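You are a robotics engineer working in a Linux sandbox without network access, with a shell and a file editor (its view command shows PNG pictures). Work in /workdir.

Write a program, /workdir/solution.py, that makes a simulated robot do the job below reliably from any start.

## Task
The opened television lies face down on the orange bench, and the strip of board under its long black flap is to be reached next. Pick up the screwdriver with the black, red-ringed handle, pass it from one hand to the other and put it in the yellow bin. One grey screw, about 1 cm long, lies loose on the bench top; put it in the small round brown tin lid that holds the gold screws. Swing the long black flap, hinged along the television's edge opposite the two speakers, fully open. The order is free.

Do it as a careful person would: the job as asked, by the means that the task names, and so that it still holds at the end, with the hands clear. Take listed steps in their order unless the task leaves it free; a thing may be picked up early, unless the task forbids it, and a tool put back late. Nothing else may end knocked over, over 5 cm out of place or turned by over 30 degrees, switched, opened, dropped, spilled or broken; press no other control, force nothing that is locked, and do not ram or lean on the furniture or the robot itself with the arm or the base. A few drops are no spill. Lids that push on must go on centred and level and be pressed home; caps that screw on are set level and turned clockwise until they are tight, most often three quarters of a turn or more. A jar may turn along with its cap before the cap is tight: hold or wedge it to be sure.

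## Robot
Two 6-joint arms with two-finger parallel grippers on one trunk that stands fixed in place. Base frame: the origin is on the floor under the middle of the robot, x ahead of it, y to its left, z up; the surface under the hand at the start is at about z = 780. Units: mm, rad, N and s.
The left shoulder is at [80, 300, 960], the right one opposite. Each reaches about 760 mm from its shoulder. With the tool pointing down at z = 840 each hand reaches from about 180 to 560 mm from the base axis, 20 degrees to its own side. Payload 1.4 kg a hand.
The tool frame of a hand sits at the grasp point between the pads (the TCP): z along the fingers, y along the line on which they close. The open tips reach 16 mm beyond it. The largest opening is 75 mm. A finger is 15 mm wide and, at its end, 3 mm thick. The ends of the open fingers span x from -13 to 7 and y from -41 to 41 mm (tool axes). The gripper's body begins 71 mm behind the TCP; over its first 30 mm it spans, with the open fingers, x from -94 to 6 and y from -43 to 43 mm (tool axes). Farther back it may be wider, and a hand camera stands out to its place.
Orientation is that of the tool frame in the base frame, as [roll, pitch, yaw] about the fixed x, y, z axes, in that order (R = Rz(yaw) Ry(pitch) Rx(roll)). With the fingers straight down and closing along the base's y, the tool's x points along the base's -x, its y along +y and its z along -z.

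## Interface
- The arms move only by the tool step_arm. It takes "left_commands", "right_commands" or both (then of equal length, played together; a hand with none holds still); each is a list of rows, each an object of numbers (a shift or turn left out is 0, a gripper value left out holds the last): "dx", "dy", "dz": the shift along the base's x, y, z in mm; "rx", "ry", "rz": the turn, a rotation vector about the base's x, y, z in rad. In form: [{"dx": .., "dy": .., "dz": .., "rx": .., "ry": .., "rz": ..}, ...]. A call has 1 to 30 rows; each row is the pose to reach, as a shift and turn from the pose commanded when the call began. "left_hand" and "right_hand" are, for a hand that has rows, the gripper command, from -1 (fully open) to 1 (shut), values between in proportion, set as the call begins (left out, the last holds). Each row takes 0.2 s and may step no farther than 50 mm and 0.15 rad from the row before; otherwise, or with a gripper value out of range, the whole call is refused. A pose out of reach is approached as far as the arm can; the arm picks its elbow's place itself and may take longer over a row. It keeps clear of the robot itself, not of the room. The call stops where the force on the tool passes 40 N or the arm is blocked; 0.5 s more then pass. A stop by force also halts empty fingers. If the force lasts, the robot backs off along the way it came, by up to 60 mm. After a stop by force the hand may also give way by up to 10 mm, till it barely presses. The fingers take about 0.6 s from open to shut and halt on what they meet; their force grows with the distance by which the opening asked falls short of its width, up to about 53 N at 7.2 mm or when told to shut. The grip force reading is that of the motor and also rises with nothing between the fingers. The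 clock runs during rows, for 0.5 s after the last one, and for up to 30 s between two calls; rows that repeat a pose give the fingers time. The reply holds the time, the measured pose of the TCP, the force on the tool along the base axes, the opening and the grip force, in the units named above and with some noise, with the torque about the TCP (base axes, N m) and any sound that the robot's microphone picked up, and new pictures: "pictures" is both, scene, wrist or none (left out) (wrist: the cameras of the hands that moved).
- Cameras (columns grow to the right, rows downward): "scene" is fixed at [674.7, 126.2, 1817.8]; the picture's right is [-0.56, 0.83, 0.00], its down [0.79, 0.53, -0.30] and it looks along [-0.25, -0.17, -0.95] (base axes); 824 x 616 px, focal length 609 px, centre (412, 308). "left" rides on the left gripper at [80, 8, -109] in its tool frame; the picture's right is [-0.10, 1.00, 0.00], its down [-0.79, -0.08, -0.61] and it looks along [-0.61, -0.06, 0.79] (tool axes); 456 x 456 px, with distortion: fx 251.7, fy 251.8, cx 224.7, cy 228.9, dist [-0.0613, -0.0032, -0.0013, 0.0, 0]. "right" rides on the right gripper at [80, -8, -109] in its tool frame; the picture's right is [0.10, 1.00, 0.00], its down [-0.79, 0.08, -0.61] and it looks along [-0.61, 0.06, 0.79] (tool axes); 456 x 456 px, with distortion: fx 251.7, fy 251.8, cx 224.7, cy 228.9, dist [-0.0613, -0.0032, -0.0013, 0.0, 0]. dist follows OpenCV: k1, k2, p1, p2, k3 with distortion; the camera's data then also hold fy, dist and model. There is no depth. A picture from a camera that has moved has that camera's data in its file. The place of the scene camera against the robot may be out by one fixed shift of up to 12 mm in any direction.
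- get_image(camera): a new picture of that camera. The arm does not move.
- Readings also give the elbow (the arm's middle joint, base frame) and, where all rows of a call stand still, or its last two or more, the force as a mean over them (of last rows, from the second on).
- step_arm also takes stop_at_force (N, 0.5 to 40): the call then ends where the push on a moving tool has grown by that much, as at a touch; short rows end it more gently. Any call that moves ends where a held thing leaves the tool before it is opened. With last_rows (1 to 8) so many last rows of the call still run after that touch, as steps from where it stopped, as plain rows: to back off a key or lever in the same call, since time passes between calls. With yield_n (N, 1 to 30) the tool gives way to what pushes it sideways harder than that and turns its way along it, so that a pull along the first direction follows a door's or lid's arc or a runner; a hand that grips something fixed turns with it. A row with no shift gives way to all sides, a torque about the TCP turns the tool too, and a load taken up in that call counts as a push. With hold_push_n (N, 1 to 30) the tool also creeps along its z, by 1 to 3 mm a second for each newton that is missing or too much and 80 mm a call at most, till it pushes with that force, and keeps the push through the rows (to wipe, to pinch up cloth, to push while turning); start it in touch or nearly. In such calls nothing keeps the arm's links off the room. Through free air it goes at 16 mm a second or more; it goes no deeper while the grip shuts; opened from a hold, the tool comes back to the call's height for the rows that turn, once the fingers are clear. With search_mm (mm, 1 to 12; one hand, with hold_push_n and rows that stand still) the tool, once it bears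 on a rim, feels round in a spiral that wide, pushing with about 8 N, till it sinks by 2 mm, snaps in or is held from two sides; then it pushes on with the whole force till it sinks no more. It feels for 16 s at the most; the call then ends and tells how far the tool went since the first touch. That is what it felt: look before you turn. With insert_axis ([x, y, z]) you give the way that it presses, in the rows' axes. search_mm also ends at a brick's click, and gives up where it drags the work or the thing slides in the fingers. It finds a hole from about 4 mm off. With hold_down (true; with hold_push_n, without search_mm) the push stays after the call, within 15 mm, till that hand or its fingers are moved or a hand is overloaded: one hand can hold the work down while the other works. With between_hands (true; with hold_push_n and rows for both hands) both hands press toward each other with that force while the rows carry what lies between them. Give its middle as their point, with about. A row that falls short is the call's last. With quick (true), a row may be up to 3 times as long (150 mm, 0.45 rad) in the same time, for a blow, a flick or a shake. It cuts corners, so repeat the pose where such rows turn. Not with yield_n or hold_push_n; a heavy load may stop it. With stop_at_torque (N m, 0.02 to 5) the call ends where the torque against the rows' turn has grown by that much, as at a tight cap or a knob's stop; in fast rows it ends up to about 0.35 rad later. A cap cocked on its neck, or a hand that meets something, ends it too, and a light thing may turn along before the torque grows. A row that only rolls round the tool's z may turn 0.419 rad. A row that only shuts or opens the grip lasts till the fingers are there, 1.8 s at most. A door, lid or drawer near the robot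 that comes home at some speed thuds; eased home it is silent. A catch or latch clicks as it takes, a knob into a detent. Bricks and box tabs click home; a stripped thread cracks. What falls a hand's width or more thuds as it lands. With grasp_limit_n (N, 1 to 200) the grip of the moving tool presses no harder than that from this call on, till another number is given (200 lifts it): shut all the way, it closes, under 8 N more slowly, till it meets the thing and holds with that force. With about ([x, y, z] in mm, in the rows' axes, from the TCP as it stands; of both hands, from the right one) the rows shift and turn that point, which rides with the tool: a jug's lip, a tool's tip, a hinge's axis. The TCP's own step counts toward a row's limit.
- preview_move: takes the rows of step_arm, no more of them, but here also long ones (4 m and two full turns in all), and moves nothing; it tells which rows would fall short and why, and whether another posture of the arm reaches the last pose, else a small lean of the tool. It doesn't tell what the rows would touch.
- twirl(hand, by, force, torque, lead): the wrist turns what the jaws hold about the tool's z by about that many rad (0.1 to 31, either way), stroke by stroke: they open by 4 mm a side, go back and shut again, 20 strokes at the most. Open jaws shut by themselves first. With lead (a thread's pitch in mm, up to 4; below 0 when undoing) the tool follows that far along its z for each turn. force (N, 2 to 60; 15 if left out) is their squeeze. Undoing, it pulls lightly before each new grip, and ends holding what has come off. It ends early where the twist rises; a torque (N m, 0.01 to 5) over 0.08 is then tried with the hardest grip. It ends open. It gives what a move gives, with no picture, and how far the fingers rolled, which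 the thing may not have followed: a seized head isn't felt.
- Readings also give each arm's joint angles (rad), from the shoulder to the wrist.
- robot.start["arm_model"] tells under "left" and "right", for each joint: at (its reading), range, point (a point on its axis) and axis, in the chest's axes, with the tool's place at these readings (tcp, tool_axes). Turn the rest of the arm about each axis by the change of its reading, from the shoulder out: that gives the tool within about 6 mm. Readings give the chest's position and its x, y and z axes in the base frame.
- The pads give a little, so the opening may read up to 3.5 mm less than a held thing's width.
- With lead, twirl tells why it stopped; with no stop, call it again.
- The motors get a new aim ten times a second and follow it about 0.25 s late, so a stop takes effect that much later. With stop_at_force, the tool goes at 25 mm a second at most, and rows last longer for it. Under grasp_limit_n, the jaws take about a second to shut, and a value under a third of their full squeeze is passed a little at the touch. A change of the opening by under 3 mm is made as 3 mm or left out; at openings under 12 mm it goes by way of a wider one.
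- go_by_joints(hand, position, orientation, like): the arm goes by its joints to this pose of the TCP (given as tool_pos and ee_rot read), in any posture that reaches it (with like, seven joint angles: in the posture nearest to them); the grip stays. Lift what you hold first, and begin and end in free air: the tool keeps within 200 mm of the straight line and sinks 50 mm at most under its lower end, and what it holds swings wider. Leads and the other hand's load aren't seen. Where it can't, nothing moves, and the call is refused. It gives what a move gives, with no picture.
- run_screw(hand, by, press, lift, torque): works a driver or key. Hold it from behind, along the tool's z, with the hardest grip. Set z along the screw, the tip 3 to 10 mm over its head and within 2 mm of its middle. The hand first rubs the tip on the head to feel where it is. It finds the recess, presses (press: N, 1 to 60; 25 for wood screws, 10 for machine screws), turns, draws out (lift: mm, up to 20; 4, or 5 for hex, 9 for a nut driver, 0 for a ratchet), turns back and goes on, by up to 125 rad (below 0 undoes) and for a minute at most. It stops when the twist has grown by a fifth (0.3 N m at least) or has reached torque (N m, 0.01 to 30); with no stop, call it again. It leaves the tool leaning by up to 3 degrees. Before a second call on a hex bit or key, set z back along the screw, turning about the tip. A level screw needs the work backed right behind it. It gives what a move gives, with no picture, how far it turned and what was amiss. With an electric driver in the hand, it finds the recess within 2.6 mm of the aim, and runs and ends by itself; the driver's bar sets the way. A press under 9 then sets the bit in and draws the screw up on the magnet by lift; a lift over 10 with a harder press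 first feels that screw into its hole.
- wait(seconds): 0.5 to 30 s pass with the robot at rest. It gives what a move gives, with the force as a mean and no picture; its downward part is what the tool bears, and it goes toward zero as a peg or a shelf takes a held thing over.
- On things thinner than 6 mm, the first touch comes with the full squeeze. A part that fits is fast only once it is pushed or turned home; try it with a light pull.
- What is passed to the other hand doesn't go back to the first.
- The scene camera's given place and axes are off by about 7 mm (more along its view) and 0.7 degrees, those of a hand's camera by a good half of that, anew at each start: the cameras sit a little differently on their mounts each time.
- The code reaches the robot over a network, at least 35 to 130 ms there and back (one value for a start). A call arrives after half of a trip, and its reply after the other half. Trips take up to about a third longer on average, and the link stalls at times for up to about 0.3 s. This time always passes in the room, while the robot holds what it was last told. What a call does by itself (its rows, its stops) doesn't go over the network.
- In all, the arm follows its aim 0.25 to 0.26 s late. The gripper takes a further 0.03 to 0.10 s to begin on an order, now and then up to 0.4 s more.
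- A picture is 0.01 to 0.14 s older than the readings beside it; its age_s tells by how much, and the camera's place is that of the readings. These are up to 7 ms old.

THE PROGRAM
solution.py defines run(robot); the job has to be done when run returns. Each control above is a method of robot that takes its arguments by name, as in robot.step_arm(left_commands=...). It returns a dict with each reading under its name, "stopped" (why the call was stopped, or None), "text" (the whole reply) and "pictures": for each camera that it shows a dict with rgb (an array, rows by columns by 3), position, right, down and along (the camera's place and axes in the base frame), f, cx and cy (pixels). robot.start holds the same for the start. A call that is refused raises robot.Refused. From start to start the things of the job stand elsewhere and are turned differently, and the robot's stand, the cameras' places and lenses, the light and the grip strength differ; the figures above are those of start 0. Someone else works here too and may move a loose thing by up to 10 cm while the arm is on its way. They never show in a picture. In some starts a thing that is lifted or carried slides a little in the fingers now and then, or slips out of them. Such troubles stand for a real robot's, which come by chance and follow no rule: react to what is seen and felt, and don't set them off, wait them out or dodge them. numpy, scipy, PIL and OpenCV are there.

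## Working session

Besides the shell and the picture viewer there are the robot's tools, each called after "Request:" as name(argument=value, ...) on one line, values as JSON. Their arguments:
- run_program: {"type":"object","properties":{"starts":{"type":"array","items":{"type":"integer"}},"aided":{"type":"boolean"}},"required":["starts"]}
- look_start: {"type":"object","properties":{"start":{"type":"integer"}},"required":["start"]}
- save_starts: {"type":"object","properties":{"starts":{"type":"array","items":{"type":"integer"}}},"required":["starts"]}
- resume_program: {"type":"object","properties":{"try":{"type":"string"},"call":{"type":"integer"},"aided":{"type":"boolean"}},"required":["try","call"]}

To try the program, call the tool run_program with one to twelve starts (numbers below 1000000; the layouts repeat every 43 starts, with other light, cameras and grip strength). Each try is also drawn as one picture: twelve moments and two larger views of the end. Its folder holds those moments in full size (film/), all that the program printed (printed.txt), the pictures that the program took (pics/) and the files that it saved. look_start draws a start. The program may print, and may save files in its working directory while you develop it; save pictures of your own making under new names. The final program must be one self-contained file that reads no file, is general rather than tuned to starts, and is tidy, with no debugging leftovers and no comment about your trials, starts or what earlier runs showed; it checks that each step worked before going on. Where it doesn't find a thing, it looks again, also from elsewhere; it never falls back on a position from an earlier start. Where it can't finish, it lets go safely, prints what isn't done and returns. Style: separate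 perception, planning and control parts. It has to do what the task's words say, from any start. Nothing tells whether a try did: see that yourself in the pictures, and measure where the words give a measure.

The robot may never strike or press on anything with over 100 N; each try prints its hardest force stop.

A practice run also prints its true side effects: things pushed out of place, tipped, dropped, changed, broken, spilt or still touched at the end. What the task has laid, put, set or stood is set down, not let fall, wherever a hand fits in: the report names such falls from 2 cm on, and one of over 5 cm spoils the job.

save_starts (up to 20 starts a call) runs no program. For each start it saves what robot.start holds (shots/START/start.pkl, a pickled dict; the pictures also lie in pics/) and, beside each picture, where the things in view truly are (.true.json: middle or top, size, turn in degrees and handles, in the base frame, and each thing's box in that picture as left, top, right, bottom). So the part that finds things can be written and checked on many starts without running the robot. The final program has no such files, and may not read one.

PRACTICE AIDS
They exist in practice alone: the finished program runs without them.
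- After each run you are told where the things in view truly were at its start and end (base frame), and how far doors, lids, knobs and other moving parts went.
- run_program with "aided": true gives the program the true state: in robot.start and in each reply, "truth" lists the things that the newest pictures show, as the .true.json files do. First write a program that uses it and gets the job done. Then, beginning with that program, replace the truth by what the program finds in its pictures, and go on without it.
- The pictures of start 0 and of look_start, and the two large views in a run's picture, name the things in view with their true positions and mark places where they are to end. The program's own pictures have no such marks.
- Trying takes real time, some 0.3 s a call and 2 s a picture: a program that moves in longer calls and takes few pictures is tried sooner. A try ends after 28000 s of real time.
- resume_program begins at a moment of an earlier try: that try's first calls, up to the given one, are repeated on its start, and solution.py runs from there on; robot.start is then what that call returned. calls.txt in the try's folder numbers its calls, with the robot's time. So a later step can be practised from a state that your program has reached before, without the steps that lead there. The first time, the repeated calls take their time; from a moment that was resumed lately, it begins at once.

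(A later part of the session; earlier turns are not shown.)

```bash
cd /workdir && sed -n 620,1180p solution.py
```

```text
        return self.views_of("scene")[0]

    @property
    def front(self):
        """The x of the bench's front edge."""
        return self.overview.pose.apply(self._front)[0]

    def add_hand(self, view, posture, pieces, register=True):
        """Places a hand camera's picture; `pieces` are the hand and its load, in the tool frame."""
        view.posture, view.pieces = posture, pieces
        view.error = self.joint_error(view.camera, posture)
        self._place(view)
        self._mask(view)
        if register:
            self._register(view)
        return view

    def _mask(self, view):
        margin = 2 if view.camera in self.calibrated else 15
        view.free = 1 - view.outline([view.tool.apply(piece) for piece in view.pieces], margin)

    def calibrate(self, side):
        """Corrects a hand camera's mount from the pictures so far, all with the hand open."""
        self.mounts[side] = measure_mount(self.views_of(side), self.mounts[side])
        self.calibrated.add(side)
        self.adjust()
        for view in self.views_of(side):
            self._place(view)
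            self._mask(view)

    def _register(self, view):
        view.features = new = Features(view)
        gate = 35 if len(self.views_of(view.camera)) > 1 else 70
        for other in self._neighbours(view):
            old = other.features
            pairs = self.random.permutation(new.matches(old, gate, self.front + 8))
            pairs = pairs[new.landmarks[pairs[:, 0]] < 0]
            order = np.argsort(-1 * (old.landmarks[pairs[:, 1]] >= 0) - old.on_bench[pairs[:, 1]],
                               kind="stable")
            mine, theirs = pairs[order][:self.MATCHES_PER_PAIR].T
            fresh = theirs[old.landmarks[theirs] < 0]
            old.landmarks[fresh] = len(self.landmarks) + np.arange(len(fresh))
            self.landmarks = np.vstack([self.landmarks, old.places[fresh]])
            self.on_bench = np.r_[self.on_bench, old.on_bench[fresh]]
            new.landmarks[mine] = old.landmarks[theirs]
        self.views.append(view)
        self.adjust()

    def _neighbours(self, view):
        """Earlier views that show much the same, the scene camera's among them."""
        places = view.features.places
        if not len(places):
            return []
        hands = [other for other in self.views
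                 if other.camera != "scene" and len(other.features.places)]
        tree = cKDTree(places)
        shared = [np.isfinite(tree.query(other.features.places, distance_upper_bound=12)[0]).sum()
                  / (150 + np.linalg.norm(other.pose.p - view.pose.p)) for other in hands]
        best = [hands[k] for k in np.argsort(shared)[::-1][:self.PAIRS_PER_VIEW]]
        return self.views_of("scene") + best

    def adjust(self):
        """Robust Gauss-Newton over all view errors and landmarks."""
        if not len(self.landmarks):
            return
        seen = [view.features.landmarks >= 0 for view in self.views]
        owner = np.concatenate([np.full(s.sum(), k) for k, s in enumerate(seen)])
        mark = np.concatenate([v.features.landmarks[s] for v, s in zip(self.views, seen)])
        slopes = np.vstack([v.features.slopes[s] for v, s in zip(self.views, seen)])
        prior = self._prior()
        for tolerance in (30, 8, 3, 1.5, 1.5):
            self._step(owner, mark, slopes, prior, np.where(owner == len(seen) - 1, tolerance,
                                                            min(tolerance, 3)))
        for view in self.views:
            self._place(view)
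            known = view.features.landmarks >= 0
            rays = np.c_[view.features.slopes, np.ones(len(known))] @ view.pose.R.T
            reach = (Features.HEIGHT - view.pose.p[2]) / rays[:, 2]
            view.features.places = view.pose.p + rays * reach[:, None]

    def _prior(self):
        prior = np.zeros((len(self.views), 6, len(self.views), 6))
        for camera in {view.camera for view in self.views}:
            index = [k for k, view in enumerate(self.views) if view.camera == camera]
            blocks = (self.SCENE_ERROR[:, None, None] ** -2.0 if camera == "scene"
                      else self._information(self.views_of(camera)))
            for joint, block in enumerate(blocks):
                prior[:, joint, :, joint][np.ix_(index, index)] = block
        return prior.reshape(6 * len(self.views), -1)

    def _step(self, owner, mark, slopes, prior, tolerance):
        """One Gauss-Newton step; view `owner` sees landmark `mark` at `slopes`."""
        motion = np.array([self._place(view) for view in self.views])[owner]
        axes = np.array([view.pose.R for view in self.views])[owner]
        scale = np.array([view.focal[0] for view in self.views])[owner] / self.PIXEL_NOISE
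        arm = self.landmarks[mark] - np.array([view.pose.p for view in self.views])[owner]
        local = np.einsum("ni,nij->nj", arm, axes)
        depth = np.maximum(local[:, 2:], 20)
        expected = local[:, :2] / depth
        miss = (expected - slopes) * scale[:, None]
        weight = 1 / np.sqrt(1 + (miss ** 2).sum(1) / tolerance ** 2)
        by_point = (axes[:, :, :2] - axes[:, :, 2:] * expected[:, None]).swapaxes(1, 2)
        by_point = by_point * (scale * weight / depth[:, 0])[:, None, None]
        by_view = np.concatenate([-by_point, np.cross(by_point, arm[:, None])], 2) @ motion
        miss = (miss * weight[:, None]).ravel()

        rows, count = np.arange(len(mark) + 1), len(self.landmarks)
        A = sparse.bsr_array((by_view, owner, rows), shape=(len(miss), len(prior))).tocsr()
        B = sparse.bsr_array((by_point, mark, rows), shape=(len(miss), 3 * count)).tocsr()
        height = self.landmarks[:, 2] - np.where(self.on_bench, BENCH_Z, BENCH_Z + 15)
        stiffness = np.where(self.on_bench, 1 / (0.3 ** 2 + height ** 2 / 4), 1 / 150 ** 2)
        blocks = np.zeros((count, 3, 3)) + 1e-6 * np.eye(3)
        np.add.at(blocks, mark, by_point.swapaxes(1, 2) @ by_point)
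        blocks[:, 2, 2] += stiffness
        pull = B.T @ miss + np.outer(stiffness * height, UP).ravel()
        inverse = sparse.bsr_array((np.linalg.inv(blocks), np.arange(count), np.arange(count + 1)))
        coupling = A.T @ B
        reduced = coupling @ inverse.tocsr()
        errors = np.concatenate([view.error for view in self.views])
        step = -np.linalg.solve((A.T @ A - reduced @ coupling.T).toarray() + prior,
                                A.T @ miss + prior @ errors - reduced @ pull)
        self.landmarks = self.landmarks - (inverse @ (pull + coupling.T @ step)).reshape(-1, 3)
        for view, change in zip(self.views, step.reshape(-1, 6)):
            view.error = view.error + change


# =================================================================================================
# Perception: the things
# =================================================================================================

def circle(radius, z, count=24):
    return np.array([radius * heading(a) + z * UP for a in np.arange(count) * 2 * np.pi / count])


@dataclass(frozen=True)
class Sighting:
    """A pose, and what the view that shows it best makes of it."""
    pose: Pose
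    clarity: float          # mean contrast along the outline, as far as that is in view
    seen: float             # share of the outline that is in view


class Shape:
    """A convex thing that lies flat and stands out by its colour."""

    corners: np.ndarray
    LEAST_CLARITY: float
    LEAST_SEEN = 0.5
    WIDTHS = (8, 4, 2)

    def likeness(self, view):
        raise NotImplementedError

    def guesses(self, view):
        raise NotImplementedError

    def all_guesses(self, views):
        return [guess for view in views for guess in self.guesses(view)]

    def fit(self, views, guesses):
        """The best pose next to any of the guesses, from coarse to fine."""
        radius = np.linalg.norm(self.corners[:, :2], axis=1).max()
        height = guesses[0].p[2]
        images = [(view, self.likeness(view), view.free) for view in views]

        def pose(x):
            return Pose.flat([x[0], x[1], height], x[2] / radius)

        def score(x):
            corners = pose(x).apply(self.corners)
            return sum(outline.contrast(corners) for outline in outlines) / len(views)

        seeds = [np.r_[guess.p[:2], guess.yaw * radius] for guess in guesses]
        for width in self.WIDTHS:
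            outlines = [Outline(*image, max(1.3, width / image[0].pixel_size(guesses[0].p)))
                        for image in images]
            peaks = sorted((climb(score, x, width) for x in seeds), key=lambda peak: -peak[1])
            seeds = [x for x, _ in peaks[:4]]
        best = pose(seeds[0])
        steps = [outline.steps(best.apply(self.corners)) for outline in outlines]
        return Sighting(best, *max((np.mean(rise * seen) / max(seen.mean(), 0.3), seen.mean())
                                   for rise, seen in steps))

    def find(self, view, expected=None):
        """The thing's pose in a view, or None."""
        guesses = ([expected] if expected else []) + self.guesses(view)
        if not guesses:
            return None
        sighting = self.fit([view], guesses)
        good = sighting.clarity > self.LEAST_CLARITY and sighting.seen > self.LEAST_SEEN
        return sighting.pose if good else None


def stands_out(view, likeness, area, z, inside, around, yaws):
    """The pose at which the points `inside` most exceed all groups of points `around` but one."""
    image = blurred(view.sample(likeness, area.points(z)), 1.0)

    def mean_at(points, yaw):
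        cells = np.round(points[:, :2] @ rotation(UP * yaw)[:2, :2].T / area.step).astype(int)
        half = abs(cells).max(0)
        kernel = np.zeros(2 * half + 1, np.float32)
        np.add.at(kernel, tuple((cells + half).T), 1 / len(cells))
        return cv2.filter2D(image, -1, kernel, borderType=cv2.BORDER_CONSTANT)

    scores = np.array([mean_at(inside, yaw) - np.sort([mean_at(g, yaw) for g in around], 0)[-2]
                       for yaw in yaws])
    turn, row, column = np.unravel_index(scores.argmax(), scores.shape)
    return area.point(row, column, z), yaws[turn]


class Bin(Shape):
    """Its x runs along its length, towards the low end."""

    HALF_LENGTH, HALF_WIDTH, HEIGHT, WALL = 88, 62, 75, 3
    LEAST_CLARITY = 0.35
    WIDTHS = (20, 8, 3)
    corners = np.vstack([grid([-88, 0, 88], [-62, 0, 62], [0, 55]),
                         grid([-88, -36, 16, 68], [-62, 0, 62], [75])])

    def likeness(self, view):
        """Yellow, with the hole filled that its label leaves."""
        yellow = view.colours.yellow
        solid = ndimage.binary_fill_holes(cv2.dilate(np.uint8(yellow > 0.5), disc(2)))
        return np.maximum(yellow, cv2.erode(np.uint8(solid), disc(3)))

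    def guesses(self, view):
        count, _, boxes, middles = cv2.connectedComponentsWithStats(view.yellow_patches)
        if count < 2:
            return []
        places = view.on_plane(middles[1:], BENCH_Z + self.HEIGHT / 2)
        sizes = boxes[1:, cv2.CC_STAT_AREA] * view.pixel_size(places) ** 2 * WORKSPACE.holds(places)
        x, y, _ = places[sizes.argmax()]
        turns = np.arange(12) * 30 * DEG
        return [Pose.flat([x, y, BENCH_Z], yaw) for yaw in turns] if sizes.max() > 5000 else []

    def find(self, view, expected=None):
        """An arm may hide part of it, so an unexpected pose must cover more yellow."""
        pose = super().find(view, expected)
        if pose is None or expected is None or np.linalg.norm(pose.p - expected.p) < 8:
            return pose
        new, old = ((view.outline([p.apply(self.corners)], 2) & view.yellow_patches).sum()
                    for p in (pose, expected))
        return pose if new > 1.02 * old else expected


class Lid:
    """Known by the two circles of its rim and its floor; on bare wood its colour tells little."""

    RADIUS, HEIGHT = 25, 9
    FLOOR_Z = BENCH_Z + 1
    RANGE = Area(290, 760, -580, 80, 1.25)
    LEAST_ROUNDNESS = 0.4
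    LEAST_GREYNESS = 0.22

    @classmethod
    def roundness(cls, view, area, z, radius):
        """For each place, how well the edges in the plane `z` follow a circle about it."""
        points = area.points(z)
        image = view.sample(np.log(view.rgb.astype(np.float32) + 15), points)
        down, across = np.gradient(blurred(image, 0.7), area.step, axis=(0, 1))
        edges = ((down + 1j * across) ** 2).sum(2) / ((down ** 2 + across ** 2).sum(2) + 0.06 ** 2)
        edges *= cv2.erode(view.sample(view.free, points), disc(2))
        half = int((radius + 4) / area.step)
        x, y = np.mgrid[-half:half + 1, -half:half + 1] * area.step
        ring = np.exp(-(np.hypot(x, y) - radius) ** 2 / 2)
        kernel = ring / ring.sum() * np.exp(2j * np.arctan2(y, x))
        return sum(cv2.filter2D(part(edges), -1, part(kernel)) for part in (np.real, np.imag))

    @classmethod
    def rate(cls, view, area):
        colours = view.colours
        brown = band(colours.hue, 15, 70, 5) * band(colours.saturation, 0.12, 0.85, 0.08)
        brown = blurred(view.sample(brown * (1 - colours.orange * (colours.hue < 22)),
                                    area.points(cls.FLOOR_Z)), 10 / area.step)
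        rim = cls.roundness(view, area, BENCH_Z + cls.HEIGHT, cls.RADIUS - 0.5)
        floor = cls.roundness(view, area, cls.FLOOR_Z, cls.RADIUS - 0.5)
        return (rim + floor) / 2 * ramp(brown, 0.1, 0.4)

    @classmethod
    def find(cls, view, area=RANGE):
        """The middle of the lid's floor, or None."""
        for _ in range(2):
            rating = cls.rate(view, area)
            place = area.point(*np.unravel_index(rating.argmax(), rating.shape), cls.FLOOR_Z)
            area = Area.around(place, 40, 0.7)
        return place if rating.max() > cls.LEAST_ROUNDNESS else None

    @classmethod
    def greyness(cls, view, place):
        """How much the greyest spot in the lid stands out from its brown, gold and shade."""
        points = Area.around(place, cls.RADIUS + 5, 0.5).points(cls.FLOOR_Z + 4)
        inside = np.linalg.norm((points - place)[..., :2], axis=-1) < cls.RADIUS - 3
        inside &= cv2.erode(view.sample(view.free, points), disc(5)) > 0
        if not inside.any():
            return 0.0
        image = blurred(view.sample(view.rgb.astype(np.float32), points), 2)
        red, green, blue = np.log(image[inside] + 12).T
        grey = blue - red - 0.4 * np.maximum(np.median(green) - green, 0)
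        return float(grey.max() - np.median(grey))


class Flap(Shape):
    """Its origin is the middle of the hinge and its y the axis; x points off the television."""

    HALF_LENGTH, WIDTH = 160, 31
    SIDE = -273                 # the y of the television's right side
    HINGE_Z = BENCH_Z + 24
    SHUT, OPEN = 15 * DEG, 145 * DEG
    RANGE = Area(450, 830, -150, 640, 3.0)
    LEAST_CLARITY = 0.25
    LEAST_SEEN = 0.35

    def __init__(self, angle=SHUT):
        self.corners = np.array([self.across(angle, radius) + y * Y_AXIS
                                 for radius in (0, self.WIDTH)
                                 for y in np.linspace(-self.HALF_LENGTH, self.HALF_LENGTH, 5)])

    @staticmethod
    def across(angle, radius):
        """A point beside the hinge; the angle is 0 when level over the television."""
        return radius * np.array([-np.cos(angle), 0, np.sin(angle)])

    @classmethod
    def aligned(cls, view, pose):
        """The pose slid along the hinge till the television's grey side is where it is seen."""
        slides = np.arange(-70, 71)
        points = pose.apply(grid(np.arange(-280, -20, 4), cls.SIDE + slides, [-5]))
        colour = view.sample(view.colours.saturation, points.reshape(-1, len(slides), 3)).mean(0)
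        fall = -ndimage.gaussian_filter1d(colour, 2, order=1)
        return pose.shifted(pose.R[:, 1] * slides[fall.argmax()] * (fall.max() > 0.03))

    @classmethod
    def is_open(cls, view, pose):
        """When open, it hides the cloth that lies behind the television."""
        points = pose.apply([cls.across(cls.OPEN, radius) + grid([0], range(-150, 151, 5), [0])
                             for radius in (20, 23, 26)])
        seen = view.sample(view.free, points).sum()
        cloth = view.sample(view.colours.teal * view.free, points).sum()
        return cloth < 0.3 * seen

    def likeness(self, view):
        red, green, _ = cv2.split(blurred(view.rgb.astype(np.float32), 0.7) + 8)
        neutral = ramp(red / green, 0.65, 0.9) * ramp(-red / green, -1.6, -1.3)
        return neutral * ramp(-view.colours.brightness, -0.7, -0.45)

    def guesses(self, view):
        along = np.arange(-150, 151, 6)
        ends = [grid([-8, 0, 8], side * np.array([168, 174])) for side in (-1, 1)]
        sides = [grid([u], half) for u in (-34, 26) for half in np.split(along[1:], 2)]
        place, yaw = stands_out(view, self.likeness(view) * view.free, self.RANGE, self.HINGE_Z + 4,
                                grid([-8, 0, 8], along), ends + sides, np.arange(-24, 25, 3) * DEG)
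        hinge = place + heading(yaw) * self.WIDTH / 2
        return [Pose.flat([*hinge[:2], self.HINGE_Z], yaw)]


class Screwdriver:
    """Known by the red rings of its black handle. Its x runs from the butt to the tip."""

    LENGTH, HANDLE, RADIUS = 129, 89, 9.5
    THINNEST = 13                       # of the parts of the handle that give a safe hold
    RINGS = np.array([2.0, 32.5, 55.0, 87.5])
    RING_RADII = np.array([8.0, 7.7, 5.3, 5.6])
    RING_FACES = np.array([0, 0, 0, 1.06])      # red facing the tip, against red facing outward
    BLACK = np.array([12.0, 22.0, 43.0, 66.0, 76.0])
    PIECES = [grid([0, HANDLE], [-9.5, 9.5], [-9.5, 9.5]), grid([HANDLE, LENGTH], [-2, 2], [-2, 2])]

    @staticmethod
    def pose(butt, direction):
        x = unit(direction)
        y = unit(np.cross(UP, x))
        return Pose(np.array(butt, float), np.array([x, y, np.cross(x, y)]).T)

    @classmethod
    def ring_pixels(cls, view, pose):
        """Where the middles of the rings' visible parts are seen."""
        axis = pose.R[:, 0]
        middles = pose.p + np.outer(cls.RINGS, axis)
        ahead = (view.pose.p - middles) @ axis
        outward = view.pose.p - middles - np.outer(ahead, axis)
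        face = cls.RING_FACES * np.maximum(ahead, 0)
        shift = outward * (cls.RING_RADII * np.pi / 4)[:, None] + np.outer(1.5 * face, axis)
        return view.project(middles + shift / (np.linalg.norm(outward, axis=1) + face)[:, None])

    @staticmethod
    def red_spots(view, whole=True):
        """Column, row and length of each red spot; with `whole`, of those wholly in view."""
        red = view.colours.red
        labels, count = ndimage.label(red > 0.3)
        hidden = cv2.dilate(1 - view.free, disc(1), borderValue=1) * whole
        index = np.arange(1, count + 1)
        sizes = ndimage.sum(red, labels, index)
        index = index[(sizes > 1) & (sizes < 1500) & (ndimage.sum(hidden, labels, index) == 0)]
        members, spots = ndimage.value_indices(labels, ignore_value=0), []
        for label in index:
            pixels, weights = np.array(members[label][::-1]), red[members[label]]
            spread = np.linalg.eigvalsh(np.cov(pixels, aweights=weights, bias=True))[1]
            spots.append([*np.average(pixels, 1, weights), np.sqrt(12 * spread + 1)])
        return np.reshape(spots, (-1, 3))

    @classmethod
    def paired(cls, view, pose, spots, reach):
        """Indices of the rings that have a spot of their own within `reach` mm, and the spots."""
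        gaps = np.linalg.norm(cls.ring_pixels(view, pose)[:, None] - spots[:, :2], axis=2)
        gaps = np.minimum(gaps * view.pixel_size(pose.p), reach)
        rings, chosen = optimize.linear_sum_assignment(gaps)
        near = gaps[rings, chosen] < reach
        return rings[near], spots[chosen[near]]

    @classmethod
    def find(cls, view, height):
        """The pose of the screwdriver if it lies level at about this height, else None.

        Of the two inner rings, the one nearer to the butt is the wider.
        """
        spots = cls.red_spots(view)
        if len(spots) < 3:
            return None
        places = view.on_plane(spots[:, :2], height + 5) - 5 * UP
        wide = spots[:, 2] * view.pixel_size(places) > 1.3 * cls.RING_RADII[2]
        dark = ramp(-view.colours.brightness, -0.6, -0.4)
        best, least_miss = None, 2.5
        for i, j in permutations(np.flatnonzero(wide & WORKSPACE.holds(places)), 2):
            span = places[j] - places[i]
            spaced = 0.75 < np.linalg.norm(span) / (cls.RINGS[2] - cls.RINGS[1]) < 1.3
            if not (spaced and 0.98 < spots[i, 2] / spots[j, 2] < 1.8):
                continue
            pose = cls.pose(places[i] - unit(span) * cls.RINGS[1], span)
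            if len(cls.paired(view, pose, spots, 11)[0]) < 3:
                continue
            pose = cls.fit([view], pose, [20, 20, 12, 20, 3])
            rings, seen = cls.paired(view, pose, spots, 11)
            black = view.sample(dark, pose.apply(np.outer(cls.BLACK, X_AXIS))[None], 1.0).mean()
            if len(rings) < 3 or black < 0.7:
                continue
            miss = np.linalg.norm(cls.ring_pixels(view, pose)[rings] - seen[:, :2], axis=1).mean()
            if miss < least_miss:
                best, least_miss = pose, miss
        return best

    @classmethod
    def fit(cls, views, guess, slack, whole=True):
        """Refines a pose by the rings that the views show.

        `slack` is how far it may be off: along the guess's three axes, and by how much the
        handle's two ends may differ along its y and z.
        """
        pairs = [(view, *cls.paired(view, guess, cls.red_spots(view, whole), 11)) for view in views]

        def pose(x):
            half = np.r_[cls.HANDLE, x[3:]] / 2
            middle = x[:3] + X_AXIS * cls.HANDLE / 2
            return cls.pose(guess.apply(middle - half), guess.R @ half)

        def misses(x):
            return np.concatenate([(cls.ring_pixels(view, pose(x))[rings] - spots[:, :2]).ravel()
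                                   for view, rings, spots in pairs] + [x / slack])

        return pose(optimize.least_squares(misses, np.zeros(5), loss="soft_l1").x)

    @classmethod
    def track(cls, view, guess, slack):
        """The pose near `guess`, though it may have slid lengthwise, that a view shows; or None."""
        spots, best, best_score = cls.red_spots(view, whole=False), None, 0.9
        for slide in (0, -9, 9, -18, 18):
            pose = cls.fit([view], guess.shifted(slide * guess.R[:, 0]), slack, whole=False)
            rings, seen = cls.paired(view, pose, spots, 4)
            misses = np.linalg.norm(cls.ring_pixels(view, pose)[rings] - seen[:, :2], axis=1)
            turned = np.linalg.norm(pose.R[:, 0] - guess.R[:, 0])
            moved = np.linalg.norm(pose.p - guess.p) + 50 * turned
            score = np.sum(1 / (1 + misses ** 2 / 9)) - moved / 40
            if score > best_score:
                best, best_score = pose, score
        return best


def nearest_cloth(view, place):
    """The point of the cloth next to a place on the bench, or None if that is far."""
    points = Area.around(place, 35, 1.0).points(BENCH_Z)
    cloth = points[view.sample(view.colours.teal, points) > 0.5]
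    return min(cloth, key=lambda point: np.linalg.norm(point - place), default=None)


def consensus(values, weights):
    """A weighted median along the first axis; zero where nothing has weight."""
    order = np.argsort(values, 0)
    values = np.take_along_axis(values, order, 0)
    totals = np.take_along_axis(np.broadcast_to(weights, values.shape), order, 0).cumsum(0)
    middles = [np.take_along_axis(values, (totals >= share * totals[-1]).argmax(0)[None], 0)[0]
               for share in (0.4, 0.6)]
    return np.mean(middles, 0) * (totals[-1] > 0)


class Relief:
    """Where something stands proud of the bench.

    Laid on the bench's plane, all views agree on its marks and its grain. A thing that stands on
    it lands elsewhere in each view, and there that view is at odds with the rest.
    """

    FINE, COARSE, POOL = 0.8, 4.0, 1.5          # scales of the detail that is compared
    COARSEST_PIXEL = 1.8
    MISALIGNMENT = 0.18                         # what the views' own errors make of an edge

    def __init__(self, views, area, top, hiding):
        """`top` marks the bench's top in the area, and `hiding` are bodies that stand on it."""
        self.views, self.area = views, area
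        layers = [self.layer(view, top, hiding) for view in views]
        details, weights, colours = map(np.array, zip(*layers))
        seen, shares = np.float32(weights.any(0)), weights / (weights.sum(0) + 1e-9)
        self.bare, self.painted = cv2.split(local_mean(colours.max(0), seen, 6 / area.step))
        common = (details * shares[..., None]).sum(0)
        edges = np.square(np.gradient(common, area.step, axis=(0, 1))).sum((0, 3))
        edges = self.MISALIGNMENT ** 2 * blurred(edges, self.POOL / area.step)
        self.odds, self.weights = [], weights * (1 - shares)
        for detail, rest, weight in zip(details, 1 - shares, self.weights):
            odd = np.square(detail - common).sum(2) / (rest + 0.05)
            odd = local_mean(odd, weight, self.POOL / area.step)
            noise = np.median(odd[weight > 0.1]) if weight.max() > 0.1 else 1.0
            self.odds.append(np.log1p(odd / (noise + edges)))

    def layer(self, view, top, hiding):
        """A view's fine detail in brightness and colour, its weight, and the bench's colours."""
        points, step = self.area.points(BENCH_Z), self.area.step
        red, green, blue = cv2.split(view.sample(np.float32(view.rgb), points))
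        image = np.dstack([(red + green + blue) / 3, 0.4 * (blue - red)])
        hidden = view.outline(hiding, 2) | view.yellow_patches | np.uint8(view.colours.teal > 0.5)
        free = np.float32(cv2.erode(view.sample(view.free & ~hidden, points), disc(2 / step)))
        fine, coarse = (local_mean(image, free * top, s / step) for s in (self.FINE, self.COARSE))
        size = np.float32(view.pixel_size(points))
        weight = top * ramp(blurred(free, 4 / step), 0.7, 1) * (size < self.COARSEST_PIXEL)
        colours = view.colours
        return ((fine - coarse) / (coarse[..., :1] + 12), free * weight / size ** 4,
                free[..., None] * view.sample(np.dstack([colours.bench, colours.orange]), points))

    def at(self, height):
        """For each place, the sign of a thing of this height, and the weight of the evidence."""
        points, total, evidence = self.area.points(BENCH_Z), 0, 0
        for view, odd, weight in zip(self.views, self.odds, self.weights):
            above = view.pose.p[2] - BENCH_Z
            behind = view.pose.p + (points - view.pose.p) * above / (above - height)
            total += self.area.sample(odd * weight, behind)
            evidence += self.area.sample(weight, behind)
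        return (total + 0.1 * np.log(2)) / (evidence + 0.1), evidence


@dataclass(frozen=True)
class Speck:
    """Something small on the bench that may be the screw."""
    place: np.ndarray
    relief: float
    greyness: float
    painted: float              # share of orange paint around it, on which grey shows far better

    LIKELY, SURE = 0.08, 0.2

    @property
    def merit(self):
        expected = 0.035 + 0.15 * self.painted
        return self.relief ** 2 * (0.05 + ramp(self.greyness / expected, 0.12, 0.8))

    def count_near(self, places):
```

```bash
cd /workdir && sed -n 1180,1760p solution.py
```

```text
    def count_near(self, places):
        return sum(np.linalg.norm((self.place - place)[:2]) < 8 for place in places)


class Screw:
    """The loose grey screw, which is only a few pixels wide."""

    LENGTH, HEAD_HEIGHT = 10, 5
    SIZE = 2.1                  # scale of the spot that its head makes
    RELIEF_SIZE = 3.2
    FAINTEST_EDGES = 0.05

    @classmethod
    def spottiness(cls, view, area, z):
        """Round spots that are greyer, but not much lighter, than what is around them."""
        red, _, blue = cv2.split(view.logarithm)
        return hilltops(view.sample(blue - 1.4 * red, area.points(z)), cls.SIZE / area.step)

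    @classmethod
    def specks(cls, views, hiding, allowed, count=8):
        """The small things that stand out most from the bare bench, at `allowed` places."""
        front = bench_front(views)
        area = Area(front.p[0] - 30, 720, -540, 80, 1.0)
        points = area.points(BENCH_Z)
        relief = Relief(views, area, front.local(points)[..., 0] > 3, hiding)
        sign, evidence = relief.at(cls.HEAD_HEIGHT)
        rating = np.float32(hilltops(sign, cls.RELIEF_SIZE / area.step) * allowed(points)
                            * np.sqrt(ramp(relief.bare, 0.7, 1) * ramp(evidence, 0.2, 1.2)))
        peaks = np.argwhere((rating == cv2.dilate(rating, disc(5 / area.step))) & (rating > 0))
        specks = []
        for cell in sorted(map(tuple, peaks), key=lambda cell: -rating[cell])[:count]:
            weights = np.array([weight[cell] for weight in relief.weights])
            place, greyness = cls.head(views, weights, points[cell] + cls.HEAD_HEIGHT * UP)
            specks.append(Speck(place, rating[cell], greyness, relief.painted[cell]))
        return specks

    @staticmethod
    def nearness(points, place, reach):
        return np.exp(-np.square((points - place)[..., :2]).sum(-1) / (2 * reach ** 2))

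    @classmethod
    def head(cls, views, weights, near):
        """Place and strength of the grey spot at about `near` on which the views agree."""
        area, heights = Area.around(near, 14, 0.5), near[2] + np.arange(-2, 3)
        spots = np.array([[cls.spottiness(view, area, z) for z in heights] for view in views])
        spots = consensus(spots, np.sqrt(weights)[:, None, None, None])
        rating = spots * cls.nearness(area.points(0), near, 3)
        level, row, column = np.unravel_index(rating.argmax(), rating.shape)
        return area.point(row, column, heights[level]), float(spots[level, row, column])

    @classmethod
    def spot(cls, view, expected, reach):
        """Where a close view shows it, within about `reach` of the expected place; or None.

        From near by it glints, but unlike the grain of the wood it has edges in all directions.
        """
        area = Area.around(expected, 2 * reach + 9, 0.25)
        points = area.points(expected[2])
        free = view.sample(view.free & (view.colours.teal < 0.5), points)
        image = blurred(view.sample(view.logarithm, points), 0.5 / area.step)
        slopes = np.gradient(image, area.step, axis=(0, 1))
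        free = cv2.erode(free, disc(2 / area.step))
        xx, xy, _, yy = (blurred((a * b).sum(2) * free, cls.SIZE / area.step)
                         for a, b in product(slopes, slopes))
        edges = (xx + yy) / 2 - np.hypot((xx - yy) / 2, xy)
        rating = edges * cls.nearness(points, expected, reach)
        best = np.unravel_index(rating.argmax(), rating.shape)
        return points[best] if rating[best] > cls.FAINTEST_EDGES ** 2 else None


# =================================================================================================
# Planning
# =================================================================================================

@dataclass(frozen=True)
class Block:
    """An upright box that reaches down without end; its pose is the middle of its top."""
    pose: Pose
    half_length: float
    half_width: float

    @staticmethod
    def on(frame, x, y, top, half_length, half_width):
        middle = frame.apply([x, y, 0])
        return Block(Pose(np.array([*middle[:2], top]), frame.R), half_length, half_width)

    @staticmethod
    def behind(edge, place, top):
        """A block that begins at the point `edge` and faces `place`."""
        return Block.on(Pose.flat(edge, yaw_of(edge - place)), 20, 0, top, 20, 20)

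    def distance(self, points):
        local = self.pose.local(points)
        beyond = np.c_[abs(local[:, :2]) - [self.half_length, self.half_width], local[:, 2]]
        return np.linalg.norm(np.maximum(beyond, 0), axis=1) + np.minimum(beyond.max(1), 0)


class Layout:
    """Where the things were last seen, and the room that they take."""

    TELEVISION_TOP = BENCH_Z + 19

    def __init__(self):
        self.flap = self.bin = self.lid = None

    def television(self):
        """Its back, its main board and the row of speakers."""
        if self.flap is None:
            return []
        return [Block.on(self.flap, -172, 0, self.TELEVISION_TOP, 178, 276),
                Block.on(self.flap, -198, -48, BENCH_Z + 46, 90, 96),
                Block.on(self.flap, -318, 0, BENCH_Z + 40, 20, 185)]

    def bin_walls(self):
        if self.bin is None:
            return []
        length, width, wall = Bin.HALF_LENGTH, Bin.HALF_WIDTH, Bin.WALL / 2
        top = BENCH_Z + Bin.HEIGHT
        return [block for side in (-1, 1)
                for block in (Block.on(self.bin, side * (length - wall), 0, top, wall, width),
                              Block.on(self.bin, 0, side * (width - wall), top, length, wall))]

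    def blocks(self, with_lid=True):
        bench = Block(Pose.flat([0, 0, BENCH_Z], 0), np.inf, np.inf)
        blocks = [bench] + self.television() + self.bin_walls()
        if with_lid and self.lid is not None:
            blocks += [Block.on(Pose.flat(self.lid, yaw), 0, 0, BENCH_Z + Lid.HEIGHT,
                                Lid.RADIUS, Lid.RADIUS / 2) for yaw in np.arange(3) * 60 * DEG]
        return blocks

    def floor_at(self, point):
        """The height of the surface under a point: the television's back, or the bench."""
        on_top = any(block.distance([[*point[:2], BENCH_Z]])[0] < 0 for block in self.television())
        return self.TELEVISION_TOP if on_top else BENCH_Z

    def in_bin(self, points):
        local = abs(self.bin.local(points))
        return (local[..., 0] < Bin.HALF_LENGTH) & (local[..., 1] < Bin.HALF_WIDTH)

    def on_open_bench(self, points):
        """Which points lie to the right of the television, and neither in the lid nor the bin."""
        clear = (self.flap.local(points)[..., 1] < Flap.SIDE - 10) & ~self.in_bin(points)
        return clear & (np.linalg.norm((points - self.lid)[..., :2], axis=-1) > Lid.RADIUS + 8)

    def free_spots(self):
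        """Places to set something down: the television's bare corner, then the open bench."""
        bench = grid([-220, -140], range(-360, -700, -70), [BENCH_Z - Flap.HINGE_Z])
        bench = self.flap.apply(bench)
        corner = self.flap.apply([-220, -215, self.TELEVISION_TOP - Flap.HINGE_Z])
        return [corner, *bench[~self.in_bin(bench)]]


def spread_over(pieces, spacing=7.0):
    """Points all over convex pieces, their corners among them."""
    points = []
    for corners in pieces:
        for a, b in combinations(corners, 2):
            points.append(np.linspace(a, b, int(np.linalg.norm(b - a) / spacing) + 2))
    points = np.vstack(pieces + points)
    return points[np.unique(np.round(points / spacing), axis=0, return_index=True)[1]]


class Body:
    """A hand with its camera, its wrist and its load, as points in the tool frame."""

    CAMERA = np.array([80.0, 0, -109])
    FIXED = [grid([70, 104], [-26, 26], [-136, -102]), grid([0, 80], [-12, 12], [-150, -125]),
             np.vstack([circle(65, z, 8) - 44 * X_AXIS for z in (-200, -150)])]
    NEAR_TIP = 35

    def __init__(self, opening, load=()):
        hand = spread_over(hand_pieces(opening) + self.FIXED)
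        self.points = np.vstack([hand, spread_over(list(load))]) if load else hand
        from_tip = np.linalg.norm(self.points - TIP, axis=1)
        self.upper = from_tip > self.NEAR_TIP + opening / 2
        self.upper[len(hand):] = False
        self.doubt = 0.03 * from_tip

    def lowest(self, axes):
        """Height of the lowest point over the middle of the fingers' ends."""
        return float(((self.points - TIP) @ axes[2]).min())

    def landed(self, pose, floor):
        """The pose moved up or down till the lowest point is at the height `floor`."""
        return pose.at_height(floor - self.lowest(pose.R))

    def clearance(self, pose, blocks, may_land=True):
        """The least gap to the blocks; the fingers and the load may land on those beneath them."""
        points = pose.apply(self.points)
        bottom, gaps = points[:, 2].min(), []
        for block in blocks:
            beneath = may_land and block.pose.p[2] < bottom + 3
            chosen = self.upper if beneath else slice(None)
            gaps.append((block.distance(points[chosen]) - self.doubt[chosen]).min())
        return min(gaps)

    def sight(self, pose, blocks):
        """By how much the camera's line of sight to the fingers' ends passes the blocks."""
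        line = pose.apply(np.linspace(TIP, self.CAMERA, 40)[3:])
        return min((block.distance(line).min() for block in blocks), default=np.inf)


def best_pose(arm, options, body, blocks, screens=()):
    """Of (cost, pose) options the cheapest one that is clear, in reach and not behind `screens`.

    One that may graze a block is taken only where there is no other.
    """
    rated = []
    for cost, pose in options:
        gap = body.clearance(pose, blocks)
        if gap > -4:
            cost += max(18 - gap, 0) ** 2 / 40 + 100 * max(2 - gap, 0)
            rated.append((cost + 8 * (body.sight(pose, screens) < 6), pose))
    for _, pose in sorted(rated, key=lambda option: option[0]):
        if arm.reaches(pose) and arm.reaches(pose.at_height(SAFE_Z)):
            return pose
    raise Trouble(f"the {arm.side} hand has no clear way to {np.round(options[0][1].tip)}")


def hover_pose(arm, tip, turn):
    """A pose that looks down from `tip`, as upright as can be and if possible turned by `turn`."""
    for share, lean in product((1, 0), range(0, 55, 5)):
        pose = Pose.of_tip(tip, hand_axes(arm.chain.azimuth(tip) + share * turn, lean * DEG))
        if arm.reaches(pose):
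            return pose
    return Pose.of_tip(tip - 60 * heading(arm.chain.azimuth(tip)), pose.R)


def pinch_options(arm, point, opening, depth):
    """Hand poses with `point` between the pads and the fingers' lowest corner `depth` under it."""
    azimuth, options = arm.chain.azimuth(point), []
    corners = grid([-TIP_HALF_WIDTH, TIP_HALF_WIDTH], [-opening / 2, opening / 2], [0])
    for turn, lean, tilt in product(range(-105, 106, 15), range(-20, 41, 10), range(-20, 21, 10)):
        axes = hand_axes(azimuth + turn * DEG, lean * DEG, tilt * DEG)
        height = -depth - (corners @ axes[2]).min()
        behind = axes[:, 2] * height / axes[2, 2]
        cost = (turn / 90) ** 2 + (lean / 14) ** 2 + (tilt / 8) ** 2
        options.append((cost, Pose.of_tip(point + behind, axes)))
    return options


def handle_grasp(screwdriver, station, axes, beyond=6.5):
    """The pose that has the handle between the pads, `station` mm from its butt."""
    return Pose.of_tip(screwdriver.apply(station * X_AXIS) + beyond * axes[:, 2], axes)


def handle_options(arm, screwdriver, stations):
    """Grasps of a lying screwdriver; `stations` has one for each way round that the hand can be."""
    options = []
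    for way, lean, tilt in product(stations, range(-10, 31, 5), range(-25, 26, 5)):
        yaw = yaw_of(-way * screwdriver.R[:, 0])
        turn = wrapped(yaw - arm.chain.azimuth(screwdriver.p)) / DEG
        cost = (turn / 90) ** 2 + (lean / 12) ** 2 + (tilt / 9) ** 2 + 30 * (way < 0)
        axes = hand_axes(yaw, lean * DEG, tilt * DEG)
        options.append((cost, handle_grasp(screwdriver, stations[way], axes, 6.5 - abs(tilt) / 5)))
    return options


def holding_level(held, station, point, axes):
    """The tool pose for a held screwdriver with its `station` at `point`.

    `axes` are those of a hand that would hold it squarely across its fingers.
    """
    along = held.R[:, 0] * np.sign(held.R[0, 0])
    across = unit(Y_AXIS - along * along[1])
    tool = axes @ np.array([along, across, np.cross(along, across)])
    return Pose(point - tool @ held.apply(station * X_AXIS), tool)


def bin_options(arm, bin, held, body):
    """Tool poses that lay a held screwdriver on the floor of the bin."""
    options = []
    for half_turn, skew, shift, pitch, tilt in product((0, 180), (-20, 0, 20), (-12, 0, 12),
                                                       (-8, 0, 8), (-10, 0, 10)):
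        yaw = bin.yaw + (half_turn + skew) * DEG
        turn = wrapped(yaw - arm.chain.azimuth(bin.p)) / DEG
        pose = holding_level(held, Screwdriver.LENGTH / 2, bin.apply(shift * X_AXIS),
                             hand_axes(yaw, pitch * DEG, tilt * DEG))
        cost = (turn / 90) ** 2 + abs(skew) / 20 + abs(shift) / 24 + abs(pitch) / 3 + abs(tilt) / 10
        options.append((cost, body.landed(pose, BENCH_Z + Bin.WALL)))
    return options


def resting_options(arm, places, held, body):
    """Tool poses that lay a held screwdriver down, best with its tip towards the arm."""
    options = []
    for (rank, place), turn, pitch in product(enumerate(places), range(-110, 111, 10),
                                              (-30, -15, 0, 10, 30)):
        azimuth = arm.chain.azimuth(place)
        pose = holding_level(held, Screwdriver.HANDLE / 2, place,
                             hand_axes(azimuth + turn * DEG, pitch * DEG))
        away = (pose @ held).R[:, 0] @ heading(azimuth)
        options.append((10 * away + (pitch / 7) ** 2 + rank / 2, body.landed(pose, place[2])))
    return options


@dataclass(frozen=True)
class Handover:
    """Both hands hold the handle from above, each tilted to its own side, at its two ends."""
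    giver: Pose
    taker_axes: np.ndarray

    TILT, TAKER_LEAN = 55 * DEG, 25 * DEG
    HEIGHT = BENCH_Z + 68

    @classmethod
    def plan(cls, giver, taker, layout, held, station):
        """Over the bare part of the television, low and as far from its edge as the arms allow."""
        body, blocks = Body(giver.opening, giver.load), layout.blocks()
        middle = layout.flap.apply([-200, -215, 0])
        for back, pitch, rise in product(range(0, 160, 20), (0, 10), (0, 20, 40)):
            point = np.array([middle[0] - back, middle[1], cls.HEIGHT + rise])
            pitched = rotation(-Y_AXIS * pitch * DEG)
            giver_axes, taker_axes = (pitched @ hand_axes(0, 0, s * cls.TILT) for s in (-1, 1))
            pose = holding_level(held, Screwdriver.HANDLE / 2, point, giver_axes)
            taker_axes = taker_axes @ rotation(-Y_AXIS * cls.TAKER_LEAN)
            grasp = handle_grasp(pose @ held, station, taker_axes)
            if (giver.reaches(pose) and taker.reaches(grasp)
                    and body.clearance(pose, blocks, may_land=False) > 12
                    and Body(FULL_OPENING / 2).clearance(grasp, blocks, may_land=False) > 12):
                return cls(pose, taker_axes)
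        raise Trouble("the hands have no clear place to meet")


def travel_height(body, start, goal, blocks, least):
    """The lowest height of the fingers' ends, from `least` up, at which the way is clear."""
    way = [start.towards(goal, share) for share in np.linspace(0, 1, 12)]
    for height in np.arange(least, SAFE_Z, 10):
        if all(body.clearance(pose.at_height(height), blocks, may_land=False) > 10 for pose in way):
            return height
    return SAFE_Z


# =================================================================================================
# Control
# =================================================================================================

class Trouble(Exception):
    """A step that did not work out."""


class Halted(Trouble):
    """The robot ended a move by itself."""


def succeeds(action, *arguments, **options):
    """Does something, and reports rather than raises what goes wrong."""
    try:
        action(*arguments, **options)
    except Exception as trouble:
        print(f"{type(trouble).__name__}: {trouble}")
        return False
    return True


class Arm:
    """Moves one arm to true poses, against its joints' friction and reading errors."""

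    FRICTION = np.array([4, 13, 10, 7, 3, 5]) * 1e-3     # how far each joint trails its command
    STILL = 0.0006                                       # joint changes below this are left out
    MOST_ROWS, LONGEST_ROW = 30, 36
    TOUCH_STEP = 2.0

    def __init__(self, rig, side):
        self.rig, self.side = rig, side
        self.chain = rig.map.chains[side]
        self.posture = Posture(self.chain.home)
        self.sense()
        self.command = self.posture.q
        self.friction, self.sag = self.FRICTION.copy(), np.zeros(6)
        self.drive = np.zeros(6)                         # the way each joint was last driven
        self.shut, self.load = False, []

    def reading(self, name):
        return self.rig.readings[f"{self.side}_{name}"]

    def read_pose(self):
        return Pose(np.array(self.reading("tool_pos"), float),
                    Rotation.from_euler("xyz", self.reading("ee_rot")).as_matrix())

    def sense(self):
        q = np.array(self.reading("joint angles"))[Chain.JOINTS]
        tool, read = self.chain.pose(q), self.read_pose()
        miss = np.r_[read.p - tool.p, rotation_vector(read.R @ tool.R.T)]
        weights = np.repeat([1 / 0.1, 1 / 0.0005], 3)
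        J = weights[:, None] * self.chain.jacobian(q)
        q = q + np.linalg.solve(J.T @ J + np.eye(6) / 0.001 ** 2, J.T @ (weights * miss))
        self.posture = self.posture.moved_to(q)

    @property
    def opening(self):
        return float(self.reading("opening"))

    @property
    def holding(self):
        return self.shut and self.opening > 0.8

    @property
    def error(self):
        return self.rig.map.joint_error(self.side, self.posture)

    @property
    def pose(self):
        return self.chain.pose(self.posture.q + self.error)

    def solve(self, goal):
        """Joint readings that put the tool truly at `goal`, or None."""
        error = self.error
        q = self.chain.solve(goal, self.posture.q, error)
        return self.chain.solve(goal, self.chain.home, error) if q is None else q

    def reaches(self, goal):
        """Whether `goal` is in reach with room to spare for corrections."""
        q = self.solve(goal)
        return q is not None and self.chain.slack(q) > 0.12 and q[2] > 0.75

    def _play(self, targets, **options):
        """Sends joint commands as rows."""
        commands = []
        for a, b in zip([self.command] + targets, targets):
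            count = int(self.chain.distance(a, b) / self.LONGEST_ROW) + 2
            commands += list(np.linspace(a, b, count)[1:])
        for first in range(0, len(commands), self.MOST_ROWS):
            part = commands[first:first + self.MOST_ROWS]
            origin, rows = self.chain.pose(self.command), []
            for pose in map(self.chain.pose, part):
                change = np.r_[pose.p - origin.p, rotation_vector(pose.R @ origin.R.T)]
                rows.append(dict(zip(("dx", "dy", "dz", "rx", "ry", "rz"), map(float, change))))
            reply = self.rig.call("step_arm", **{f"{self.side}_commands": rows}, **options)
            self.command = part[-1]
            reasons = [reply["stopped"], *(f"{k}: {v}" for k, v in reply.items() if "reach" in k)]
            if any(reasons):
                self.command, self.drive = self.posture.q + self.sag, np.zeros(6)
                raise Halted("; ".join(filter(None, reasons)))

    def move(self, goal, speed=130.0, learn=True):
        """Takes the fingers' ends to `goal` on a straight line, at about `speed` mm/s."""
        first, last, error, tip = self.posture.q, self.solve(goal), self.error, self.pose.tip
        if last is None:
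            raise Trouble(f"the {self.side} hand cannot reach {np.round(goal.tip)}")
        count = int(max(np.linalg.norm(goal.tip - tip) / 25, abs(last - first).max() / 0.15)) + 2
        shares, corners, posture = np.linspace(0, 1, count), [first], self.posture
        for share in shares[1:]:
            q = first + share * (last - first)
            pose = Pose.of_tip(tip + share * (goal.tip - tip), self.chain.pose(q + error).R)
            straight = self.chain.solve(pose, q, error)
            corners.append(q if straight is None else straight)
            posture = posture.moved_to(corners[-1])
        change = self.rig.map.joint_error(self.side, posture) - error
        self._follow(corners - np.outer(shares, change), speed, learn)

    def _follow(self, corners, speed, learn):
        """Each joint's command leads it by what friction takes, as learnt from the readings."""
        lengths = [self.chain.distance(a, b) + 1e-6 for a, b in zip(corners, corners[1:])]
        way = np.r_[0, np.cumsum(lengths)]
        count = int(np.ceil(way[-1] / (0.2 * speed)))
        steps = np.ones(count) if count < 2 else np.r_[0.5, np.ones(count - 1), 0.4, 0.15]
        stations = np.cumsum(steps) / steps.sum() * way[-1]
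        path = np.array([np.interp(stations, way, joint) for joint in corners.T]).T

        lead, anchor, sense = self.command - self.posture.q, self.posture.q, np.zeros(6)
        commands = []
        for q in path:
            moves = abs(q - anchor) > self.STILL
            sense = np.where(moves, np.sign(q - anchor), sense)
            anchor = np.where(moves, q, anchor)
            lead = np.where(moves, self.sag + sense * self.friction, lead)
            commands.append(q + lead)
        self.drive = np.where(sense, sense, self.drive)
        self._play(commands + commands[-1:])
        if learn:
            short = np.clip((corners[-1] - self.posture.q) * abs(sense), -0.02, 0.02)
            self.sag = self.sag + 0.4 * short
            self.friction = np.clip(self.friction + 0.2 * sense * short,
                                    0.3 * self.FRICTION, 2.5 * self.FRICTION)

    def settle(self, goal, tolerance):
        if np.linalg.norm(self.pose.tip - goal.tip) > tolerance:
            self.move(goal, 50)

    def nudge(self, shift):
        """Shifts the command as it stands; returns how far the fingers' ends followed."""
        before = self.chain.pose(self.posture.q).tip
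        jacobian = self.chain.jacobian(self.posture.q + self.error, self.pose.tip)
        change = np.linalg.solve(jacobian, np.r_[shift, 0, 0, 0])
        drive = np.where(abs(change) > self.STILL, np.sign(change), self.drive)
        change, self.drive = change + 0.8 * (drive - self.drive) * self.friction, drive
        self._play([self.command + change] * 2)
        return self.chain.pose(self.posture.q).tip - before

    def creep(self, goal, direction, step):
        """Takes the fingers' ends along a line to the point `goal`; False if they are held back."""
        gains = []
        while (ahead := (goal - self.pose.tip) @ direction) > 0.3 * step:
            aside = goal - self.pose.tip - ahead * direction
            off = np.linalg.norm(aside)
            aside *= np.clip(off - 0.8, 0, 0.5 * step) / (off + 1e-6)
            stride = max(min(step, ahead), step / 2)
            try:
                gains.append(self.nudge(stride * direction + aside) @ direction / stride)
            except Halted:
                return False
            under_way = sum(gains) > 1.2 or len(gains) > 6
            if under_way and len(gains) > 2 and sum(gains[-2:]) < 0.45 and sum(gains[-3:]) < 1.6:
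                return False
        return True

    def touch_down(self, most, above=None):
        """Sinks, towards the point `above` if given, till something holds the hand back (True)."""
        tip = self.pose.tip
        x, y, _ = tip if above is None else above
        return not self.creep(np.array([x, y, tip[2] - most]), -UP, self.TOUCH_STEP)

    def grip(self, opening):
        """Sets the opening; 0 shuts the fingers on what is between them."""
        self.shut, self.load = opening == 0, []
        command = float(np.clip(1 - 2 * opening / FULL_OPENING, -1, 1))
        for _ in range(3):
            if succeeds(self._play, [self.command] * 4, **{f"{self.side}_hand": command}):
                break

    def look(self, register=True):
        picture = self.rig.call("get_image", camera=self.side)["pictures"][self.side]
        pieces = hand_pieces(self.opening) + self.load
        return self.rig.map.add_hand(View(self.side, picture), self.posture, pieces, register)


class Rig:
    """The robot's two arms, its readings and its map."""

    def __init__(self, robot):
        self.robot = robot
        self.readings = dict(robot.start)
        self.map = Map({side: Chain(robot.start, side) for side in ("left", "right")})
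        self.left, self.right = self.arms = Arm(self, "left"), Arm(self, "right")
        for arm in self.arms:
            camera = View(arm.side, robot.start["pictures"][arm.side]).pose
            self.map.mounts[arm.side] = arm.read_pose().inverse() @ camera

    def call(self, control, **arguments):
        try:
            reply = getattr(self.robot, control)(**arguments)
        except self.robot.Refused as refusal:
            raise Trouble(f"{control} was refused: {refusal}") from refusal
        if "t" in reply:
            self.readings = dict(reply)
            for arm in self.arms:
                arm.sense()
        return reply

    def look(self):
        picture = self.call("get_image", camera="scene")["pictures"]["scene"]
        return self.map.add_scene(View("scene", picture))


# =================================================================================================
# The job
# =================================================================================================

class Step:
    """A part of the job. Each attempt goes on from whatever state the last one left."""

    UNDONE: str
    ATTEMPTS = 8
    MOVED = 12.0                # a thing found this far from its known place has been moved

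    def __init__(self, rig, layout):
        self.rig, self.layout = rig, layout
        self.left, self.right = rig.arms
        self.failures = 0

    def attempt(self):
        raise NotImplementedError

    def run(self):
        """Whether the step got done. The hands end empty either way."""
        while self.failures < self.ATTEMPTS:
            if succeeds(self.attempt):
                return True
            self.failures += 1
            succeeds(self.recover)
```

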